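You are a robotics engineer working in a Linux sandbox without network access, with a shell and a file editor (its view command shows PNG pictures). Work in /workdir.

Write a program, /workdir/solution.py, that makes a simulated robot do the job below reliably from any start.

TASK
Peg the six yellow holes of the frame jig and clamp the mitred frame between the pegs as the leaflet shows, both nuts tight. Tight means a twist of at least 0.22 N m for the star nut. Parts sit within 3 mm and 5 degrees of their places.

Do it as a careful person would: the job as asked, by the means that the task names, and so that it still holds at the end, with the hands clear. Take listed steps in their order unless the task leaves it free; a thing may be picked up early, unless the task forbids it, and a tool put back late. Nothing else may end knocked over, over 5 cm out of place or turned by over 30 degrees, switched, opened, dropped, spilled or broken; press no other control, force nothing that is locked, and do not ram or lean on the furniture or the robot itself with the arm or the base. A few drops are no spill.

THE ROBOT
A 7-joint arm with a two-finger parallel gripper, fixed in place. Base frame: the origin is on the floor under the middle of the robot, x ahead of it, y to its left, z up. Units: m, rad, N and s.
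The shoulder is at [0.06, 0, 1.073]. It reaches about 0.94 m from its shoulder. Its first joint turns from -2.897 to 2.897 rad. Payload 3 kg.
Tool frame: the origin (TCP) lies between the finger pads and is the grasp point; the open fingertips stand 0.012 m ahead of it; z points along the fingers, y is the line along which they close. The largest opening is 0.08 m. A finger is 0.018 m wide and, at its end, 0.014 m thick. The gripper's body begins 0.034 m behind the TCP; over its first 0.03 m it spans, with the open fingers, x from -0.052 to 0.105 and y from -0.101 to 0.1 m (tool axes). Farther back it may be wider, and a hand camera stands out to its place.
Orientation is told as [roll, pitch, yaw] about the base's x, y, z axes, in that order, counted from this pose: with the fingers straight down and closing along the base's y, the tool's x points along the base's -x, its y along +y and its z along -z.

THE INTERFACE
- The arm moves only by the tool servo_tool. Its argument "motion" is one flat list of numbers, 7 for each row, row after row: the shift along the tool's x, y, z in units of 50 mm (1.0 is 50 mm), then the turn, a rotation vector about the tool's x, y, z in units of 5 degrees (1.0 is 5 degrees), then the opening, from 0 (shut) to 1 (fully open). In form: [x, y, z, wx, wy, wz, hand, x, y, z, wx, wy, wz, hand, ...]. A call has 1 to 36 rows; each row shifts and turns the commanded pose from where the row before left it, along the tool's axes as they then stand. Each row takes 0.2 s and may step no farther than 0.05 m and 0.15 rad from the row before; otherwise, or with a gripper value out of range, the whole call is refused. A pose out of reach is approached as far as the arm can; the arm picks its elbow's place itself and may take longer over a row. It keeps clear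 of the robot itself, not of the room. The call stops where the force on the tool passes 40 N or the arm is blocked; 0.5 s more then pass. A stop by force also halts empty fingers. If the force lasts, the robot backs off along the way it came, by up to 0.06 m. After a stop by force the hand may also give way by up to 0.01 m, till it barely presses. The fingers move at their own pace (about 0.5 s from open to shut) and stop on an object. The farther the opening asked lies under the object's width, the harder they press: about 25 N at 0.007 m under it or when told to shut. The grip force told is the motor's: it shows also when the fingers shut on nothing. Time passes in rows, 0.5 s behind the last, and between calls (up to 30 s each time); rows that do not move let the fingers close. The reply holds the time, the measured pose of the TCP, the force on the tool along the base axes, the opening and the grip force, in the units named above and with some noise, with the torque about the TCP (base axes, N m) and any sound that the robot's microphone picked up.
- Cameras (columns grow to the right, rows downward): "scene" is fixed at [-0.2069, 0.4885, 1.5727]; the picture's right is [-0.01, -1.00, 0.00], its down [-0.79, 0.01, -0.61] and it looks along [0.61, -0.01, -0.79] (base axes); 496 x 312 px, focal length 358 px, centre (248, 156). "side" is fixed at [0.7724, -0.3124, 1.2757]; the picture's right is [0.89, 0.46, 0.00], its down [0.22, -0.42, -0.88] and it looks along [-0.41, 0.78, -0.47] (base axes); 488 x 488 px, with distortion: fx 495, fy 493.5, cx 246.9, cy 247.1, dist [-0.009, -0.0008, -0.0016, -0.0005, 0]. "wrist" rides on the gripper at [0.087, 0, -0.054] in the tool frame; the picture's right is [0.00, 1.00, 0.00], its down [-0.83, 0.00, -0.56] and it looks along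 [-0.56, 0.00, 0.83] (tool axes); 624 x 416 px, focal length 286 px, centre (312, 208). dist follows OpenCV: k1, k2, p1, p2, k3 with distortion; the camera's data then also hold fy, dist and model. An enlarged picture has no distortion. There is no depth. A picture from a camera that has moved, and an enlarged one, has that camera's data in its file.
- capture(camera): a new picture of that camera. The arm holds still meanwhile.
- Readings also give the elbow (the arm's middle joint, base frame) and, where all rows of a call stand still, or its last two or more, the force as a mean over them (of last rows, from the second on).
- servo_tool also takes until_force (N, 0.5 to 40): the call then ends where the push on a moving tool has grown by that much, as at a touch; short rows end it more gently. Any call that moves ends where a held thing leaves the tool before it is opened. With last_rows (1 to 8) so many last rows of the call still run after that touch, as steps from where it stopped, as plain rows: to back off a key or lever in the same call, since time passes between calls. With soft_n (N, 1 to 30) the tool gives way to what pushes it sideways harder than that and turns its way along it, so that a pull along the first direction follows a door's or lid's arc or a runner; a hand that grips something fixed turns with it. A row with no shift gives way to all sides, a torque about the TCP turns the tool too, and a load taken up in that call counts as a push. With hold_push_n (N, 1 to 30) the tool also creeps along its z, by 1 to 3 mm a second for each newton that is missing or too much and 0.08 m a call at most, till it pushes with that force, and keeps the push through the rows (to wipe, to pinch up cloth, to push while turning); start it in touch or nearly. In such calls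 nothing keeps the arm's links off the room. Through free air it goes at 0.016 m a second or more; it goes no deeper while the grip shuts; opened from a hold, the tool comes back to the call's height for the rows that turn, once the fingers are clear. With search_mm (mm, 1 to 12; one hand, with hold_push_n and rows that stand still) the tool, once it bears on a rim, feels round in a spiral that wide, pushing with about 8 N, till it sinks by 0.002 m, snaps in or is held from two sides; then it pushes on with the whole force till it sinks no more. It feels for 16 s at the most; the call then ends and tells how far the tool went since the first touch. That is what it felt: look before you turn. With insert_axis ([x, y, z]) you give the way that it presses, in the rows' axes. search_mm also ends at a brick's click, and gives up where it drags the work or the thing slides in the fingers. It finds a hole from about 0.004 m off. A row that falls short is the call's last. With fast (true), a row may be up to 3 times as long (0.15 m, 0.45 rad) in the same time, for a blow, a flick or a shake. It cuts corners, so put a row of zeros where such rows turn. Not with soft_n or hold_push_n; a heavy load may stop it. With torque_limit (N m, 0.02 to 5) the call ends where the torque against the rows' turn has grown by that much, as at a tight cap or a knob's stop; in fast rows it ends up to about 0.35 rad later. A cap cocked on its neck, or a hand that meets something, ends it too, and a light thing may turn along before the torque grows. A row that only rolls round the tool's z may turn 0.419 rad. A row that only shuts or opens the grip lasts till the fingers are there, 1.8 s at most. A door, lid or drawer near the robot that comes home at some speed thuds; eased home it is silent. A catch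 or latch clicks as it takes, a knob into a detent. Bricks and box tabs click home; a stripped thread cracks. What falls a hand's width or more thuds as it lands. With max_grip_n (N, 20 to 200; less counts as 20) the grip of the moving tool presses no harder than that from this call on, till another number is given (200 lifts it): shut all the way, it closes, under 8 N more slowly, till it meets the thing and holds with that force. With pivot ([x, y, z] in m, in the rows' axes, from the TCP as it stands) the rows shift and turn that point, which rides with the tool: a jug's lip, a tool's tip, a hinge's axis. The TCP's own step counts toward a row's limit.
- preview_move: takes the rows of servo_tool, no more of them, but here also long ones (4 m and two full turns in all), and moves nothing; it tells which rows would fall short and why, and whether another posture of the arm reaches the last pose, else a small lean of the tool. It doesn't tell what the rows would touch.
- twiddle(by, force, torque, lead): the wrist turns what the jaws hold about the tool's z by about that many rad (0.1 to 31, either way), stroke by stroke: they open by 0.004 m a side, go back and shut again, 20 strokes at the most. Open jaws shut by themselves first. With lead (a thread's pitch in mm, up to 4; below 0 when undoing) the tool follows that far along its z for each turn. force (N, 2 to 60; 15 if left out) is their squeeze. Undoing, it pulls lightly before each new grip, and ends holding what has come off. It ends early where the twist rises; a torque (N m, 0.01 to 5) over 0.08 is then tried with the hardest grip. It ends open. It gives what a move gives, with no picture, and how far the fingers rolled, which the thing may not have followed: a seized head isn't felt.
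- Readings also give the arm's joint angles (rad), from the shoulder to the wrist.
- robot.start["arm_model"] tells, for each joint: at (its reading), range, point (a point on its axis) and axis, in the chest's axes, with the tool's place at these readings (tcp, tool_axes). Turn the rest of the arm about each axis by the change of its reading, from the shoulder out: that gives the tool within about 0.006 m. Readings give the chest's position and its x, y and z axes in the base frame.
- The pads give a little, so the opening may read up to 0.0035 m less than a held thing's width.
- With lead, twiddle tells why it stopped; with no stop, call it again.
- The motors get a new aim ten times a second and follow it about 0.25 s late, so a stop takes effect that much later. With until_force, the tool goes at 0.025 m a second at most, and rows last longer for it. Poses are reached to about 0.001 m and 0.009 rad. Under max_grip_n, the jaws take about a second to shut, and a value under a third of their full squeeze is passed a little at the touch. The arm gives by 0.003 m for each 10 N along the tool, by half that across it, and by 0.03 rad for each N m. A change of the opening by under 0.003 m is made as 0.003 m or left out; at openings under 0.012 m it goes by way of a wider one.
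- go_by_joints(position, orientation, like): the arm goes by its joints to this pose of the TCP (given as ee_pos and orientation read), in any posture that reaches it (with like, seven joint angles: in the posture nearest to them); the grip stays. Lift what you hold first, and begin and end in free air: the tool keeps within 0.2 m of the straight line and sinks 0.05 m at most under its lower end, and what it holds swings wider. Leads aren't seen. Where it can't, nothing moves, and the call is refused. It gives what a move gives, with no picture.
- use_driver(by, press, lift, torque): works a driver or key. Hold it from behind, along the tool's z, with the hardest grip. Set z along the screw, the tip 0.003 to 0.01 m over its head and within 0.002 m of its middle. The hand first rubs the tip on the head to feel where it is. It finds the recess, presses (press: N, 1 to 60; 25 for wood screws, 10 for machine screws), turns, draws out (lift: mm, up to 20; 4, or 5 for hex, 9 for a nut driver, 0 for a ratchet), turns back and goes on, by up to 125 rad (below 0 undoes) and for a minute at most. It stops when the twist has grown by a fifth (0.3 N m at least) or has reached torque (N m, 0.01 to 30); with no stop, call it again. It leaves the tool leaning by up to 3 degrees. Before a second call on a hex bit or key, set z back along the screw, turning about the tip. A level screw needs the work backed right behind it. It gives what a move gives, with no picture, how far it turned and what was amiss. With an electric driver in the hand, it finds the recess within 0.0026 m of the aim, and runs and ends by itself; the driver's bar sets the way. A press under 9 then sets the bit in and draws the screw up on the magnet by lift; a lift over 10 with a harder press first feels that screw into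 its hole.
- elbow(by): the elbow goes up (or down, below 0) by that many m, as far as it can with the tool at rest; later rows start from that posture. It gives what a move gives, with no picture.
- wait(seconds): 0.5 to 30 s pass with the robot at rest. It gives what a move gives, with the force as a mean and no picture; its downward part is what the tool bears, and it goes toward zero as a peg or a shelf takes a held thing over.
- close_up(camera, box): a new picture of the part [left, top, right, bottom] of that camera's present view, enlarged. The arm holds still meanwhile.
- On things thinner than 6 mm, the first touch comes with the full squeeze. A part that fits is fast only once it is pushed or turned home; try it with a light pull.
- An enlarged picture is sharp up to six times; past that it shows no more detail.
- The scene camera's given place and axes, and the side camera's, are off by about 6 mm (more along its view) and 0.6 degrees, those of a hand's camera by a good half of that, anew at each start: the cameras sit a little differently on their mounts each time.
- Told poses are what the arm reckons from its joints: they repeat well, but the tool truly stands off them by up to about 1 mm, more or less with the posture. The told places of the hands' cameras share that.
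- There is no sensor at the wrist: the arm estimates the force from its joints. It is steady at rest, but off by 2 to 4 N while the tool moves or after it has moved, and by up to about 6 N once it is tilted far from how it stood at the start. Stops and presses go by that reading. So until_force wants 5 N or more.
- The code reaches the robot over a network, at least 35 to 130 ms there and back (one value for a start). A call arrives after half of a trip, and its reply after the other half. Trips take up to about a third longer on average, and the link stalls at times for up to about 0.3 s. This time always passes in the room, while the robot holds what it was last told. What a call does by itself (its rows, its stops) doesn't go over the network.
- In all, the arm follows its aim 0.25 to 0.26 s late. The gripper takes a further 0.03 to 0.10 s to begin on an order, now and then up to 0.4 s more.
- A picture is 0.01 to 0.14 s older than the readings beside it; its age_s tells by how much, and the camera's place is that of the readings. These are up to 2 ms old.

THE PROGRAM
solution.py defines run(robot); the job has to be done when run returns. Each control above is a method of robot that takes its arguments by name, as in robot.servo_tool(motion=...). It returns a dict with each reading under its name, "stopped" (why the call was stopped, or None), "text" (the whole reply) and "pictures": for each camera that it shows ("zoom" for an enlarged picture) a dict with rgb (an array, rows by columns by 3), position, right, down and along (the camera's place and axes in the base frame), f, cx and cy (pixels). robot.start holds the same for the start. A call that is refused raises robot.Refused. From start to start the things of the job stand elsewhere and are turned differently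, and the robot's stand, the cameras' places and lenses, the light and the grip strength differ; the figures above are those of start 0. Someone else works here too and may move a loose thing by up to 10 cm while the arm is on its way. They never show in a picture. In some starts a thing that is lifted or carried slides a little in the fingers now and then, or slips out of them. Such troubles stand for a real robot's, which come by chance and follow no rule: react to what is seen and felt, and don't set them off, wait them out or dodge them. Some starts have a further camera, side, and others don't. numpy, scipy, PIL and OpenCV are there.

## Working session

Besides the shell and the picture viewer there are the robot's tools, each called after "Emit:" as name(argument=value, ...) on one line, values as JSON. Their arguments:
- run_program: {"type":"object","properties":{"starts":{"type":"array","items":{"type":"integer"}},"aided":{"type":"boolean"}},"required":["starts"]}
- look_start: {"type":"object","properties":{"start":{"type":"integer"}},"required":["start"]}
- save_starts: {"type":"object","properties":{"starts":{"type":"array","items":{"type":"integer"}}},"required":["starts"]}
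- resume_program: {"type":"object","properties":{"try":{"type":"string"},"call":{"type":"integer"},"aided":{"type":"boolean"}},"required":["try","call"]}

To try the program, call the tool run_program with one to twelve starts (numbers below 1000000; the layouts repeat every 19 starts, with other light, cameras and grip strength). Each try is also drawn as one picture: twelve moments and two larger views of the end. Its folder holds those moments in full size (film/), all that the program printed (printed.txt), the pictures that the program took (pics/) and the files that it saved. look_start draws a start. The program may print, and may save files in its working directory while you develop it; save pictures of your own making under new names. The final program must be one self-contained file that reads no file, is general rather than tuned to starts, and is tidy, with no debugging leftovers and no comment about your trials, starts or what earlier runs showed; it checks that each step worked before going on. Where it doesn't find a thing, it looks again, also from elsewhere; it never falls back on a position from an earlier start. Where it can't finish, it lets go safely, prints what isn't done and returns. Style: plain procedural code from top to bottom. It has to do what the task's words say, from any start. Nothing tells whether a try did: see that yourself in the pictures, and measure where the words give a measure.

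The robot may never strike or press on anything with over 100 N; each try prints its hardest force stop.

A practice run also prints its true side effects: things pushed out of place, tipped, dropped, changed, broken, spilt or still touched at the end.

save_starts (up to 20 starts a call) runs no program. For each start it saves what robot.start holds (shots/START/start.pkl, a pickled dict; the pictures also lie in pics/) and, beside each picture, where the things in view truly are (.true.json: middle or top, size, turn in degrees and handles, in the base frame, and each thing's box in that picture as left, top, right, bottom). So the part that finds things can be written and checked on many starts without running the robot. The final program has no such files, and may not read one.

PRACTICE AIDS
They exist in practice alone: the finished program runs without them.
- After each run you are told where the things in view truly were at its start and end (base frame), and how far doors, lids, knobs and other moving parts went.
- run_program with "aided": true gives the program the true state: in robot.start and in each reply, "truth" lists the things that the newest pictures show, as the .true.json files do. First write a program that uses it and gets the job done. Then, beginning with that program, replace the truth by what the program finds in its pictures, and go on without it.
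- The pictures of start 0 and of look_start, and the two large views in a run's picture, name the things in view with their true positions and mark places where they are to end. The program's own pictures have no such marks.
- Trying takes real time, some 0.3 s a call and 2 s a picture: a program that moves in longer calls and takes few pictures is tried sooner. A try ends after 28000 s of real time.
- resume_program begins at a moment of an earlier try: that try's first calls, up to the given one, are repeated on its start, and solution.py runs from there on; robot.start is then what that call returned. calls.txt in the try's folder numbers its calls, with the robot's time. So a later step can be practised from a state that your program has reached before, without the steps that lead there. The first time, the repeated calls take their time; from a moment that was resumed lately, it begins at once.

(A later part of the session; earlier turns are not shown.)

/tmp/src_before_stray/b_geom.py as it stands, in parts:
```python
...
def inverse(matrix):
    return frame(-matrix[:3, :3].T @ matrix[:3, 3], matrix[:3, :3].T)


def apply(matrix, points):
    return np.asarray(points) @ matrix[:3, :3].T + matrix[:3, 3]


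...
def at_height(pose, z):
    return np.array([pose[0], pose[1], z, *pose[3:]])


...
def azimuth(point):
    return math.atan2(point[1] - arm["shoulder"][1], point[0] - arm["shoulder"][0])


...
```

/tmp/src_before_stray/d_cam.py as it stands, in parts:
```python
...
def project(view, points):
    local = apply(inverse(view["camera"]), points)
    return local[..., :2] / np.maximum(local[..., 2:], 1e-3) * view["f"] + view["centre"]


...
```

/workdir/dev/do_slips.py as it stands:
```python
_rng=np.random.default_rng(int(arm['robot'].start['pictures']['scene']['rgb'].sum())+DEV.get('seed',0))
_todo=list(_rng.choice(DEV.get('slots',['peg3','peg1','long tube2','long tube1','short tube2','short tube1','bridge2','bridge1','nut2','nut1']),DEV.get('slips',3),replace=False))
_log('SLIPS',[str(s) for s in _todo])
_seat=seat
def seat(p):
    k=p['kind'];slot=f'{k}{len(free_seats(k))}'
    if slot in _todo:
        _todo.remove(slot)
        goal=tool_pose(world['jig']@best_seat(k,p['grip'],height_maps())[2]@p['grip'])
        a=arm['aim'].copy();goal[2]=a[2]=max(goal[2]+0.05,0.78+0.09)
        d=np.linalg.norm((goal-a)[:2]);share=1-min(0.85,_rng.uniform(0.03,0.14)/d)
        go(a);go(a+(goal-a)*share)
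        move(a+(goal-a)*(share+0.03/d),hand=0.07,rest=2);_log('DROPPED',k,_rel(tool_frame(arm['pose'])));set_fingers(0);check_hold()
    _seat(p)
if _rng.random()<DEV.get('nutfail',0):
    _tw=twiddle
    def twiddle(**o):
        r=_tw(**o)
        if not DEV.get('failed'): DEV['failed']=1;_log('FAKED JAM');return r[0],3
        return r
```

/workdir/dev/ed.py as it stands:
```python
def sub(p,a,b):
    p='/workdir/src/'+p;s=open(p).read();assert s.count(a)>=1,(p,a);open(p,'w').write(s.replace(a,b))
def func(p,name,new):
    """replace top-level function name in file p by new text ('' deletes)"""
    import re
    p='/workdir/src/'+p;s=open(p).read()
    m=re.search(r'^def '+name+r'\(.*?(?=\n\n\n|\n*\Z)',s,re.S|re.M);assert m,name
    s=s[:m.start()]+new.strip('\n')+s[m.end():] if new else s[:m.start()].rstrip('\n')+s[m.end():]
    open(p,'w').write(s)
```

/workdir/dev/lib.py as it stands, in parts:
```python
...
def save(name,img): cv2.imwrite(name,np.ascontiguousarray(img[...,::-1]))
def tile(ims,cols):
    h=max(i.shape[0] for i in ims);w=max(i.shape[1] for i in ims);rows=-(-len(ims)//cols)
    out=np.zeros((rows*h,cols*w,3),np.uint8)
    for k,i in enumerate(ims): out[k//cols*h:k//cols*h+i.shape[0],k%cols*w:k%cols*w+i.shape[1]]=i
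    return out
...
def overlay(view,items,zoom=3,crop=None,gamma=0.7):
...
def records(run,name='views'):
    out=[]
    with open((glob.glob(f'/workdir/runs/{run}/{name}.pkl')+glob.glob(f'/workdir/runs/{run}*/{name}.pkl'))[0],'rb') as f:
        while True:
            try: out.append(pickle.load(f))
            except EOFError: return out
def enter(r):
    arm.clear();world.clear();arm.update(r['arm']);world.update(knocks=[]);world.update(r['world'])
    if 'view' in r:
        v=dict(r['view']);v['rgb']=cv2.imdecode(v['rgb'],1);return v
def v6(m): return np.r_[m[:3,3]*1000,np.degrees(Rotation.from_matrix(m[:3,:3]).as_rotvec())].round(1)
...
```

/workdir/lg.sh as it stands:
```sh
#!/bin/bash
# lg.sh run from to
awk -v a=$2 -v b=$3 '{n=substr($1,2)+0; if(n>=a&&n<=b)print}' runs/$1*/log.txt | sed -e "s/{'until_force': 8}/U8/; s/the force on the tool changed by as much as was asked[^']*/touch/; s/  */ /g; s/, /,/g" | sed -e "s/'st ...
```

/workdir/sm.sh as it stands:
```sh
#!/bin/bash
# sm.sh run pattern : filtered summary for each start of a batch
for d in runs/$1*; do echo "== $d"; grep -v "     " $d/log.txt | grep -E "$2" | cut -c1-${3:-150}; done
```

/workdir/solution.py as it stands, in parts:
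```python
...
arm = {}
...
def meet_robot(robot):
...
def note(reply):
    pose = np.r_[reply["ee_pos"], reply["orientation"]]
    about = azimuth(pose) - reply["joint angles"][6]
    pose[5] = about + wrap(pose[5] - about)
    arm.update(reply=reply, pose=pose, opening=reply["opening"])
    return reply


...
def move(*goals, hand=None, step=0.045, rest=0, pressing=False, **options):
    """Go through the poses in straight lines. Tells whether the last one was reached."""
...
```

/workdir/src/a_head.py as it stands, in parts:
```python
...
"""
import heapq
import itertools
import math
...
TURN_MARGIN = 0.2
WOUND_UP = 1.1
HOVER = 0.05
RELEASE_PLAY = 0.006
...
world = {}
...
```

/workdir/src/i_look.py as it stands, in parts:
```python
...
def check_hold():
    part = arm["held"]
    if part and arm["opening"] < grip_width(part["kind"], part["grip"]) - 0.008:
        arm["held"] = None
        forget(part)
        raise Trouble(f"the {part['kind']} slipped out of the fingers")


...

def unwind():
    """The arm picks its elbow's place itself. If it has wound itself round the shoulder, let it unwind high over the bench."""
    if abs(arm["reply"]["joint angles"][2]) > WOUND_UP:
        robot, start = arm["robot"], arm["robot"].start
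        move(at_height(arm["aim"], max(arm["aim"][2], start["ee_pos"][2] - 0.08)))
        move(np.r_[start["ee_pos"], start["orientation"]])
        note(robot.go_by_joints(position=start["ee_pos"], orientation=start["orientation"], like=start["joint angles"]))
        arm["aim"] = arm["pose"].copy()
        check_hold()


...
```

```bash
cd /workdir && python - <<'E'
import re,glob
for d in sorted(glob.glob('runs/028*')):
    L=[(int(l.split()[0][1:]),eval(re.search(r" J (\[.*?\])",l).group(1)),l) for l in open(d+'/log.txt') if ' J [' in l]
    import numpy as np
    j3=np.array([abs(j[2]) for _,j,_ in L]);print(d,len(L),'j3 pct',np.percentile(j3,[50,90,99,100]).round(2),'go_by',[(n,j) for n,j,l in L if 'go_by' in l], 'over', [(n,j) for n,j,l in L if abs(j[2])>1.1][:5])
E
./lg.sh 028_start4 424 440 170 | sed 's/F \[.*\] o/o/'
```

```text
runs/028_start1 245 j3 pct [0.24 1.84 2.07 2.08] go_by [(277, [0.68, -0.33, 0.02, 0.0])] over [(257, [2.3, 0.62, -1.11, 0.78]), (262, [2.29, 0.61, -1.11, 0.78]), (263, [2.86, 0.74, -1.83, 0.61]), (264, [2.86, 0.75, -1.84, 0.61]), (265, [2.86, 0.75, -1.84, 0.61])]
runs/028_start12 408 j3 pct [0.14 0.34 0.58 0.61] go_by [] over []
runs/028_start15 313 j3 pct [0.23 0.53 0.89 2.12] go_by [(308, [0.38, -0.39, 0.02, 0.0])] over [(304, [2.0, 0.66, -1.29, 0.58]), (306, [2.07, 0.61, -1.37, 0.53]), (307, [2.37, 0.8, -2.12, 0.7])]
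runs/028_start23 200 j3 pct [0.3  0.55 0.69 0.8 ] go_by [] over []
runs/028_start4 303 j3 pct [0.17 2.03 2.54 2.62] go_by [] over [(391, [-0.27, 0.6, 1.12, -0.77]), (392, [-0.43, 0.57, 1.33, -0.7]), (393, [-1.28, 0.63, 2.51, -0.41]), (394, [-1.28, 0.66, 2.54, -0.41]), (395, [-1.28, 0.66, 2.54, -0.41])]
runs/028_start9 333 j3 pct [0.17 0.41 0.7  0.92] go_by [] over []
[424 t1068] servo 5 [0.18,0.343,0.9575] [0.005,0.002,0.002] o 0.0381 J [0.36,-0.6,0.95,0.65] {'heard': 'thud'} 
[424 t1071] END real 1427
```

```bash
cd /workdir && ./lg.sh 028_start4 378 402 190 | sed 's/F \[.*\] o/o/' | grep -v "CHECK"; echo; awk '{n=substr($1,2)+0; if(n>=240&&n<=283)print}' runs/028_start1/log.txt | sed -e "s/  */ /g; s/, /,/g" -e 's/F \[.*\] o/o/' | cut -c1-150 | grep -v "CHECK\|CONFIRM"
```

```text
[378 t668] servo 10 U8 [0.6492,0.2802,0.7563] [0.002,0.002,0.243] o 0.047 J [0.47,0.79,-0.03,0.04] 
[379 t671] servo 1 [0.6492,0.2803,0.7563] [0.002,0.002,0.243] o 0.0332 J [0.47,0.79,-0.03,0.04] 
[380 t672] servo 3 [0.6486,0.2804,0.8061] [0.002,0.002,0.243] o 0.0332 J [0.47,0.68,-0.03,0.03] 
[381 t673] servo 9 [0.4362,0.4069,0.8821] [0.002,0.002,-0.266] o 0.0332 J [0.9,0.3,-0.07,0.04] 
[382 t676] HOLD nut (0 0.8 -0.7 -0.1 0.1 0) fits 1 0.87 0.87 jig (-0.2 0.4 -0.1 0 0 0) part (-39.5 0.6 96.5 0.1 0.1 -30.1) true [-0.2 -1.7 0.9] tilt 0
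[383 t676] servo 1 [0.4364,0.4071,0.8671] [0.002,0.002,-0.266] o 0.0332 J [0.9,0.34,-0.07,0.04] 
[384 t677] servo 8 U8 [0.436,0.4069,0.8399] [0.002,0.002,-0.266] o 0.0332 J [0.89,0.39,-0.06,0.05] 
[385 t679] twidd 0 {'by': 31,'lead': 1.25,'torque': 0.4} [0.4355,0.4068,0.8366] [0.003,0.016,-1.49] o 0.0513 J [1.26,0.44,-0.42,0.35] {'fingers rolled'
[386 t743] twidd 0 {'by': 31,'lead': 1.25,'torque': 0.4} [0.4355,0.4076,0.8346] [0.019,0.014,-1.498] o 0.0513 J [1.29,0.45,-0.44,0.36] {'fingers rolled
[387 t806] twidd 0 {'by': 31,'lead': 1.25,'torque': 0.4} [0.4365,0.4063,0.8333] [0.007,-0.016,-0.251] o 0.0513 J [0.95,0.41,-0.12,0.07] {'stopped': 'the t
[387 t843] TWIDDLE ('the twist at the wrist rose to the torque asked for',38.083) 0.0513
[387 t843] FAKED JAM
[388 t843] twidd 0 {'by': -31,'lead': -1.25,'torque': 0.8} [0.4359,0.4069,0.8369] [0.002,0.012,-1.454] o 0.0502 J [-0.13,0.68,0.94,-0.84] {'fingers ro
[389 t912] twidd 0 {'by': -31,'lead': -1.25,'torque': 0.8} [0.4359,0.4071,0.8398] [-0.002,-0.002,-1.455] o 0.0491 J [-0.16,0.7,0.99,-0.88] {'fingers rol
[390 t987] twidd 0 {'by': -31,'lead': -1.25,'torque': 0.8} [0.4354,0.4061,0.8455] [0.01,-0.004,-1.452] o 0.0321 J [-0.17,0.69,1.0,-0.88] {'stopped': '
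[390 t1018] TWIDDLE ('it has come off its thread and is still held',39.619) 0.0321
[391 t1018] servo 3 [0.4358,0.4059,0.8962] [0.01,-0.004,-1.452] o 0.0321 J [-0.27,0.6,1.12,-0.77] 
[391 t1019] TROUBLE the nut did not take the thread
[391 t1019] PUT nut (-50 -150 -29 0 0 0)
[392 t1019] servo 2 [0.4356,0.4053,0.9585] [0.01,-0.004,-1.452] o 0.0321 J [-0.43,0.57,1.33,-0.7] 
[393 t1020] servo 36 [0.1927,0.3448,1.0342] [0.005,0.0,0.267] o 0.0321 J [-1.28,0.63,2.51,-0.41] 
[394 t1028] servo 2 [0.1799,0.3415,1.038] [0.007,0.0,0.007] o 0.0321 J [-1.28,0.66,2.54,-0.41] 
[394 t1029] PUT nut (-125 -150 -29 0 0 45)
[395 t1029] servo 1 [0.1799,0.3416,1.0379] [0.007,0.0,0.009] o 0.0321 J [-1.28,0.66,2.54,-0.41] 
[396 t1030] servo 1 [0.1794,0.342,1.038] [-0.002,-0.002,0.0] o 0.0321 J [-1.28,0.65,2.54,-0.41] 
[396 t1031] PUT nut (-125 -150 -29 0 0 45)
[397 t1031] servo 1 [0.1796,0.3418,1.038] [0.0,-0.002,0.002] o 0.0321 J [-1.28,0.65,2.54,-0.41] 
[398 t1032] servo 1 [0.1796,0.3418,1.0381] [0.0,-0.002,0.002] o 0.0321 J [-1.28,0.65,2.54,-0.41] 
[398 t1033] PUT nut (-125 -150 -29 0 0 45)
[399 t1033] servo 1 [0.1796,0.3418,1.0381] [0.0,-0.002,0.002] o 0.0321 J [-1.28,0.65,2.54,-0.41] 
[400 t1034] servo 1 [0.1796,0.3418,1.0381] [0.0,-0.002,0.002] o 0.0321 J [-1.28,0.65,2.54,-0.41] 
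[400 t1035] PUT nut (-125 -150 -29 0 0 45)
[401 t1035] servo 1 [0.1796,0.3418,1.0381] [0.0,-0.002,0.002] o 0.0321 J [-1.28,0.65,2.54,-0.41] 
[402 t1036] servo 1 [0.1787,0.3423,1.0369] [0.0,-0.002,0.002] o 0.0321 J [-1.28,0.65,2.54,-0.41] 
[402 t1037] PUT nut (-125 -150 -29 0 0 45)

[241 t429] servo 1 [0.1572,0.4586,0.7995] [0.0,-0.118,0.913] o 0.0361 J [1.91,0.38,-0.44,0.49] 
[242 t430] servo 10 {'until_force': 8} [0.1569,0.459,0.7598] [0.0,-0.118,0.913] o 0.0361 J [1.77,0.49,-0.27,0.59] 
[243 t433] servo 1 [0.1568,0.459,0.7598] [0.0,-0.118,0.913] o 0.0197 J [1.77,0.49,-0.27,0.59] 
[244 t434] servo 3 [0.1569,0.4583,0.8086] [0.0,-0.117,0.913] o 0.0197 J [1.94,0.35,-0.47,0.45] 
[245 t435] servo 13 [0.4306,0.3834,0.8508] [-0.003,-0.122,0.786] o 0.0197 J [1.48,0.38,-0.62,0.52] 
[246 t438] HOLD short tube (1.2 -0.8 0.6 0 -0.1 0) fits 4 0.96 0.97 jig (0.1 -1 0.1 0 0 -0.2) part (-76.9 -0.4 61.1 0.3 0 -89.9) true [-1.1 -0.1 -1.5]
[247 t438] servo 2 [0.4281,0.3815,0.8463] [-0.001,0.021,0.778] o 0.0197 J [1.48,0.42,-0.65,0.45] 
[248 t439] servo 7 {'until_force': 8} [0.427,0.3813,0.8224] [-0.001,0.019,0.778] o 0.0197 J [1.46,0.48,-0.61,0.52] 
[249 t441] servo 8 [0.4325,0.3856,0.823] [-0.002,0.021,0.78] o 0.0197 J [1.44,0.5,-0.61,0.52] 
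[250 t443] servo 6 [0.4321,0.3865,0.8293] [0.002,-0.26,0.783] o 0.0197 J [1.33,0.42,-0.41,0.76] 
[251 t445] servo 5 {'until_force': 8} [0.4331,0.3865,0.8176] [0.002,-0.258,0.783] o 0.0197 J [1.29,0.45,-0.37,0.8] 
[252 t446] servo 8 [0.4282,0.3812,0.8177] [0.002,-0.258,0.783] o 0.0197 J [1.28,0.43,-0.36,0.8] 
[253 t449] servo 7 {'until_force': 8} [0.4297,0.3837,0.8] [0.005,-0.122,0.782] o 0.0197 J [1.38,0.51,-0.48,0.7] 
[254 t451] servo 1 [0.4297,0.3837,0.8] [0.005,-0.122,0.782] o 0.0258 J [1.38,0.51,-0.48,0.7] 
[255 t452] servo 3 [0.4293,0.383,0.8498] [0.005,-0.122,0.782] o 0.0258 J [1.48,0.38,-0.62,0.55] 
[256 t453] NEXT short tube real 645
[256 t453] ROLL ('(-275 -207 -30 69.3 -69.3 -69.3)','(-275 -207 -27.4 117.3 -117.3 -19)') 2.3s
[256 t453] PICK short tube (-75 -150 -30 0 127.3 127.3) grip (36 9 0 15 119.7 119.7) 0.03000000000000002
[257 t453] servo 20 [0.3143,0.3163,0.8106] [-0.002,-0.253,-0.785] o 0.0297 J [2.3,0.62,-1.11,0.78] 
[259 t460] servo 1 [0.3142,0.3159,0.8008] [-0.002,-0.253,-0.787] o 0.0297 J [2.25,0.63,-1.06,0.8] 
[260 t461] servo 10 {'until_force': 8} [0.3142,0.3158,0.7611] [-0.002,-0.253,-0.786] o 0.0297 J [2.08,0.69,-0.86,0.91] 
[261 t463] servo 1 [0.314,0.3158,0.7609] [0.0,-0.25,-0.787] o 0.0197 J [2.08,0.69,-0.86,0.92] 
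[262 t464] servo 3 [0.3142,0.316,0.8109] [0.0,-0.248,-0.785] o 0.0197 J [2.29,0.61,-1.11,0.78] 
[263 t465] servo 4 [0.3134,0.3161,0.9582] [0.0,-0.246,-0.787] o 0.0197 J [2.86,0.74,-1.83,0.61] {'out of reach,approached as far as the arm can': "row
[264 t467] servo 7 [0.3161,0.3151,0.9611] [0.002,-0.246,-0.766] o 0.0197 J [2.86,0.75,-1.84,0.61] {'out of reach,approached as far as the arm can': "r
[264 t467] PUT short tube (-75 -150 -30 0 127.3 127.3)
[265 t467] servo 1 [0.316,0.3151,0.961] [0.002,-0.246,-0.764] o 0.0197 J [2.86,0.75,-1.84,0.61] {'out of reach,approached as far as the arm can': "row
[266 t468] servo 7 [0.316,0.3151,0.961] [0.002,-0.246,-0.764] o 0.0197 J [2.86,0.75,-1.84,0.61] {'out of reach,approached as far as the arm can': "row
[266 t469] PUT short tube (-75 -150 -30 0 127.3 127.3)
[267 t469] servo 1 [0.316,0.3151,0.961] [0.002,-0.246,-0.764] o 0.0197 J [2.86,0.75,-1.84,0.61] {'out of reach,approached as far as the arm can': "row
[268 t470] servo 7 [0.316,0.3151,0.961] [0.002,-0.246,-0.764] o 0.0197 J [2.86,0.75,-1.84,0.61] {'out of reach,approached as far as the arm can': "row
[268 t471] PUT short tube (-75 -150 -30 0 127.3 127.3)
[269 t471] servo 1 [0.316,0.3151,0.961] [0.002,-0.246,-0.764] o 0.0197 J [2.86,0.75,-1.84,0.61] {'out of reach,approached as far as the arm can': "row
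[270 t472] servo 7 [0.316,0.3151,0.961] [0.002,-0.246,-0.764] o 0.0197 J [2.86,0.75,-1.84,0.61] {'out of reach,approached as far as the arm can': "row
[270 t473] PUT short tube (-75 -150 -30 0 127.3 127.3)
[271 t473] servo 1 [0.316,0.3151,0.961] [0.002,-0.246,-0.764] o 0.0197 J [2.86,0.75,-1.84,0.61] {'out of reach,approached as far as the arm can': "row
[272 t474] servo 7 [0.316,0.3151,0.961] [0.002,-0.246,-0.764] o 0.0197 J [2.86,0.75,-1.84,0.61] {'out of reach,approached as far as the arm can': "row
[272 t474] PUT short tube (-75 -150 -30 0 127.3 127.3)
[273 t474] servo 1 [0.316,0.3151,0.961] [0.002,-0.246,-0.764] o 0.0197 J [2.86,0.75,-1.84,0.61] {'out of reach,approached as far as the arm can': "row
[274 t476] servo 7 [0.316,0.3151,0.961] [0.002,-0.246,-0.764] o 0.0197 J [2.86,0.75,-1.84,0.61] {'out of reach,approached as far as the arm can': "row
[274 t476] PUT short tube (-75 -150 -30 0 127.3 127.3)
[275 t476] servo 1 [0.316,0.3151,0.961] [0.002,-0.246,-0.764] o 0.0197 J [2.86,0.75,-1.84,0.61] {'out of reach,approached as far as the arm can': "row
[276 t477] servo 7 [0.316,0.3151,0.961] [0.002,-0.246,-0.764] o 0.0197 J [2.86,0.75,-1.84,0.61] {'out of reach,approached as far as the arm can': "row
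[277 t478] go_by 0 {'position': [0.393,0.2782,1.0637],'orientation': [0.0,0.0,0.0],'like': [0.691,-0.333,0.005,2.449,0.002,1.026,0.695]} [0.393,0.2785
[278 t483] servo 8 [0.3143,0.3159,0.8105] [0.003,-0.25,-0.782] o 0.0197 J [1.58,0.24,-0.62,-0.32] 
[279 t487] HOLD short tube (0.4 0.1 0.3 0 0 -0.1) fits 4 1.0 1.0 jig (-0.5 -0.2 -0.2 0 0 -0.1) part (-74.3 -149.2 19.9 0.4 -126.9 -127.4) true [-2.4 -
[280 t487] servo 1 [0.3142,0.3154,0.8002] [0.004,-0.25,-0.784] o 0.0197 J [1.56,0.28,-0.6,-0.3] 
[281 t488] servo 10 {'until_force': 8} [0.3146,0.3154,0.7608] [0.004,-0.25,-0.782] o 0.0197 J [1.68,0.47,-0.62,0.15] {'stopped': "stopped in row 10: t
[282 t490] servo 1 [0.3146,0.3153,0.7608] [0.004,-0.25,-0.782] o 0.0258 J [1.68,0.47,-0.62,0.15] 
[283 t491] servo 3 [0.3144,0.3155,0.8114] [0.003,-0.248,-0.784] o 0.0258 J [1.94,0.33,-0.9,0.06] 
[283 t492] LOOK AGAIN
```

```bash
cd /workdir && cat src/[a-c]_*.py > solution.py && cat >> solution.py <<'E'
def run(robot):
    meet_robot(robot)
    def show(tag):
        r=arm['reply'];j=r['joint angles']
        print(tag,f"t{r['t']:.0f}",np.round(arm['pose'],3).tolist(),np.round(j,2)[[0,1,2,4,6]].tolist(),'lean',round(math.sin(j[1])*math.sin(j[2]),2),r['stopped'] or '', 'OUT' if 'out of reach' in r['text'] else '')
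    def el(by):
        try: note(robot.elbow(by=by));show(f'elbow {by}')
        except robot.Refused as e: print('refused',e)
    def to(r,z,pitch=0,yaw=0,az=0.8):
        move(np.array([0.06+r*math.cos(az),r*math.sin(az),z,0,pitch,az+yaw]));show('move')
    to(0.55,0.9);el(0.2);print(arm['reply']['text'][-200:]);el(-0.04);to(0.55,0.95);to(0.55,0.9);to(0.55,0.9,0,0,0.5);to(0.55,0.9);el(0.2)
    el(-0.04);to(0.4,1.0);el(0.2);to(0.55,0.9);el(0.2)
    to(0.42,0.87,-0.25,-1.6);el(0.2);to(0.42,0.97,-0.25,-1.6);el(0.2);to(0.42,0.97,0.35,1.6);el(0.2);to(0.55,0.9);el(0.2)
E
```

```text
(no output)
```

Emit:
run_program(starts=[1], aided=true)

```text
start 1: the program ran to its end; ended at 36 s after 21 calls; force stops 0; side effects: none; picture: runs/029_start1/film.png
truly, at the start (base frame, m): locating peg middle [0.262, 0.382, 0.772], turned -45.0 degrees; locating peg middle [0.296, 0.416, 0.772], turned -45.0 degrees; locating peg middle [0.33, 0.45, 0.772], turned -45.0 degrees; locating peg middle [0.363, 0.484, 0.772], turned -45.0 degrees; locating peg middle [0.397, 0.518, 0.772], turned -45.0 degrees; locating peg middle [0.431, 0.552, 0.772], turned -45.0 degrees; long mitred tube middle [0.363, 0.566, 0.75], turned 46.0 degrees; long mitred tube middle [0.307, 0.606, 0.75], turned -151.0 degrees; short mitred tube middle [0.231, 0.445, 0.75], turned 52.0 degrees; short mitred tube middle [0.168, 0.475, 0.75], turned -127.0 degrees; clamp bridge middle [0.628, 0.485, 0.748], turned -170.0 degrees; clamp bridge middle [0.452, 0.155, 0.748], turned 30.0 degrees; star nut middle [0.564, 0.177, 0.751], turned -161.0 degrees; star nut middle [0.747, 0.25, 0.751], turned -10.0 degrees
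truly, at the end (base frame, m): locating peg middle [0.262, 0.382, 0.772], turned -45.0 degrees; locating peg middle [0.296, 0.416, 0.772], turned -45.0 degrees; locating peg middle [0.33, 0.45, 0.772], turned -45.0 degrees; locating peg middle [0.363, 0.484, 0.772], turned -45.0 degrees; locating peg middle [0.397, 0.518, 0.772], turned -45.0 degrees; locating peg middle [0.431, 0.552, 0.772], turned -45.0 degrees; long mitred tube middle [0.363, 0.566, 0.75], turned 46.0 degrees; long mitred tube middle [0.307, 0.606, 0.75], turned -151.0 degrees; short mitred tube middle [0.231, 0.445, 0.75], turned 52.0 degrees; short mitred tube middle [0.168, 0.475, 0.75], turned -127.0 degrees; clamp bridge middle [0.628, 0.485, 0.748], turned -170.0 degrees; clamp bridge middle [0.452, 0.155, 0.748], turned 30.0 degrees; star nut middle [0.564, 0.177, 0.751], turned -161.0 degrees; star nut middle [0.747, 0.25, 0.751], turned -10.0 degrees; grill rod middle [0.159, 0.548, 0.76], turned 45.0 degrees; leaflet middle [0.752, 0.584, 0.873], turned -44.0 degrees
move t2 [0.443, 0.395, 0.9, 0.0, -0.004, 0.803] [0.74, 0.26, 0.06, -0.02, 0.01] lean 0.01  
elbow 0.2 t3 [0.443, 0.394, 0.9, 0.0, -0.005, 0.797] [0.74, 0.26, 0.06, -0.02, 0.02] lean 0.01  OUT
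3, 0.658, 0.017]
elbow: [0.1739, 0.111, 1.3579]
out of reach, approached as far as the arm can: row 1
chest position: [0.0, 0.0, 1.0729]
chest axes: [[1.0, 0.0, 0.0], [0.0, 1.0, 0.0], [0.0, 0.0, 1.0]]
elbow -0.04 t5 [0.444, 0.395, 0.9, -0.001, 0.002, 0.797] [-0.28, 0.56, 1.11, -0.71, 0.48] lean 0.48  
move t6 [0.443, 0.394, 0.95, -0.001, 0.002, 0.797] [-0.4, 0.49, 1.25, -0.6, 0.42] lean 0.45  
move t7 [0.443, 0.395, 0.9, -0.001, 0.004, 0.797] [-0.28, 0.56, 1.1, -0.7, 0.48] lean 0.47  
move t8 [0.543, 0.263, 0.9, 0.003, 0.0, 0.504] [-0.54, 0.51, 1.06, -0.64, 0.43] lean 0.43  
move t10 [0.443, 0.395, 0.9, 0.0, 0.002, 0.799] [-0.28, 0.56, 1.1, -0.7, 0.48] lean 0.47  
elbow 0.2 t11 [0.443, 0.395, 0.9, 0.004, 0.0, 0.798] [0.33, 0.29, 0.47, -0.2, 0.14] lean 0.13  OUT
elbow -0.04 t13 [0.444, 0.394, 0.9, 0.002, 0.0, 0.796] [-0.29, 0.57, 1.11, -0.71, 0.48] lean 0.48  
move t14 [0.338, 0.287, 1.0, 0.002, -0.002, 0.799] [-1.31, 0.65, 2.12, -0.65, 0.5] lean 0.51  
elbow 0.2 t16 [0.338, 0.287, 1.0, 0.004, 0.0, 0.799] [-1.68, 0.44, 2.48, -0.34, 0.26] lean 0.26  OUT
move t17 [0.443, 0.395, 0.9, 0.003, 0.004, 0.799] [-1.65, -0.34, 2.44, 0.34, -0.23] lean -0.21  
elbow 0.2 t18 [0.443, 0.395, 0.9, 0.0, 0.0, 0.797] [-1.93, -0.28, 2.73, 0.18, -0.12] lean -0.11  OUT
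move t22 [0.353, 0.302, 0.87, 0.002, -0.25, -0.801] [-0.97, -0.15, 1.85, -0.22, 1.88] lean -0.14  
elbow 0.2 t22 [0.353, 0.302, 0.87, 0.0, -0.249, -0.798] [-0.97, -0.15, 1.85, -0.22, 1.88] lean -0.14  OUT
move t24 [0.352, 0.302, 0.97, 0.002, -0.253, -0.8] [-0.12, -0.4, 1.01, 0.12, 1.57] lean -0.33  
elbow 0.2 t26 [0.352, 0.301, 0.97, -0.002, -0.255, -0.799] [0.32, -0.25, 0.56, -0.17, 1.79] lean -0.13  OUT
move t31 [0.352, 0.301, 0.97, -0.004, 0.349, 2.4] [0.71, -0.21, 0.2, -0.43, -1.2] lean -0.04  
elbow 0.2 t32 [0.352, 0.301, 0.97, -0.005, 0.349, 2.395] [0.71, -0.21, 0.2, -0.42, -1.19] lean -0.04  OUT
move t36 [0.443, 0.395, 0.9, -0.003, -0.004, 0.797] [0.74, 0.26, 0.06, -0.03, 0.02] lean 0.01  
elbow 0.2 t36 [0.444, 0.395, 0.9, -0.002, 0.0, 0.798] [0.74, 0.26, 0.06, -0.03, 0.02] lean 0.01  OUT
```

```bash
cd /workdir && python - <<'E'
exec(open('dev/ed.py').read())
func('i_look.py','unwind','''
def right_the_arm():
    """The elbow drifts sideways as the arm works, and the arm may then wind itself round the shoulder. Undo both."""
    robot, (_, lift, swivel, *_) = arm["robot"], arm["reply"]["joint angles"]
    if abs(math.sin(lift) * math.sin(swivel)) > ELBOW_LEAN:
        note(robot.elbow(by=0.2))
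    if abs(arm["reply"]["joint angles"][2]) > WOUND_UP:
        place = apply(world["jig"], [0, -0.04, 0.22])
        pose = np.r_[place, 0, 0, azimuth(place)]
        move(at_height(arm["aim"], max(arm["aim"][2], place[2] - 0.05)), pose)
        note(robot.elbow(by=0.2))
        with contextlib.suppress(robot.Refused):
            note(robot.go_by_joints(position=place.tolist(), orientation=pose[3:].tolist(),
                                    like=[azimuth(place), 0, 0, 2, 0, 1, 0]))
        arm["aim"] = arm["pose"].copy()
    check_hold()
''')
sub('i_look.py','    unwind()\n','    right_the_arm()\n')
sub('a_head.py','WOUND_UP = 1.1\n','ELBOW_LEAN = 0.19\nWOUND_UP = 1.3\n')
sub('a_head.py','import heapq\n','import contextlib\nimport heapq\n')
E
cd dev && cat > z5.py <<'E'
from lib import *
ims=[]
for run in sys.argv[1:]:
    RR=records(run);S=records(run,'states')[-2];enter(S)
    p=[p for p in world['parts'] if p['astray']] or [min([p for p in world['parts'] if p['seat'] is None],key=lambda p:np.linalg.norm(p['frame'][:3,3]-world['jig'][:3,3]))]
    p=p[0];print(run,p['kind'],p['astray'],v6(inverse(world['jig'])@p['frame']))
    for r in RR[-3:]:
        v=enter(r);u=project(v,p['frame'][:3,3]);ims.append(overlay(v,[(p['kind'],p['frame'])],2,(u[0],u[1],100)))
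save('/tmp/a.png',tile(ims,3))
E
python z5.py 028_start12 028_start15 028_start23; cd ..; ./sm.sh 028_start12 "TROUBLE|FALLEN|DROPPED|FOUND|CHECK long.*False" 150 | head -24
```

```text
028_start12 nut False [-469.8  387.2  -29.  -178.1  -26.3    0. ]
028_start15 nut True [ 64.3  11.4  31.6  -3.9  31.1 -16. ]
028_start23 short tube True [ 51.5 -15.3   8.4 -12.   -1.1  15.6]
== runs/028_start12
[146 t230] DROPPED short tube (9.8 3.9 90.6 127 -127.1 0)
[147 t231] TROUBLE the short tube slipped out of the fingers
[163 t261] FALLEN short tube 5 0.87 (9.9 -5.4 9.7 3.7 8.7 151.8) 0.99 true [ 1.7 -0.1  0.2] tilt 0 17s
[182 t313] CHECK long tube 0 False (2.5 2.4 0.2 0 0 1.2) [np.float64(0.41), np.float64(0.52)] true [ 3.7  1.2 -0.6] tilt 0
[188 t322] CHECK long tube 0 False (1.5 2.7 -0.1 0 0 1.8) [np.float64(0.44), np.float64(0.52)] true [ 3.7  1.2 -0.6] tilt 0
[188 t322] TROUBLE the long tube is not in its place
[213 t365] CHECK long tube 1 False False [np.float64(0.35), np.float64(0.25)] true [-6.4 -5.9 -0.5] tilt 0
[219 t374] CHECK long tube 1 False False [np.float64(0.26), np.float64(0.24)] true [-6.4 -5.9 -0.5] tilt 0
[219 t374] TROUBLE the long tube is not in its place
[235 t408] FALLEN long tube 5 0.87 (-1.1 44.6 9.9 1.1 -3.8 176) 1.0 true [ 0.1 -1.2 -0. ] tilt 0 15s
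[235 t408] FALLEN short tube 5 0.75 (24.1 41 9 -0.7 14.8 175.4) 0.99 true [186.9   2.1 -39.1] tilt 0 11s
[256 t468] TROUBLE the long tube is not where it was
[262 t477] FOUND long tube (32 157.6 -30.4 0 0 -134.7) 1.0 true [-0.2 -0.7  0.3] tilt 0
[272 t504] FALLEN short tube 5 0.61 (35.4 160.1 -31.9 -6.1 -1.9 45.3) 0.99 true [ 94.6 -74.    1.8] tilt 0 16s
[292 t548] FOUND short tube (-349.5 -122.5 -30.4 0 0 88) 1.0 true [ 1.5 -0.7  0.3] tilt 0
[355 t660] DROPPED short tube (-151.1 -44.3 89.5 -165.7 63.2 10.4)
[356 t662] TROUBLE the short tube slipped out of the fingers
[372 t694] FALLEN short tube 5 0.8 (-201.1 -45 -5.7 -11.8 1 -14.5) 0.98 true [ 1.8  0.6 -0.4] tilt 0 15s
[399 t755] TROUBLE the short tube is not where it was
[405 t763] FOUND short tube (-278.6 -58.8 -30.3 0 0 89.6) 1.0 true [ 1.4 -0.5  0.2] tilt 0
[476 t877] DROPPED nut (47.5 15.1 101.7 -54.8 171.4 0.1)
[477 t878] TROUBLE the nut slipped out of the fingers
[493 t909] FALLEN nut 5 0.65 (68 19.5 31.4 8.3 -3.3 -144) 0.99 true [ 1.1 -0.6 -0.5] tilt 7 6s
```

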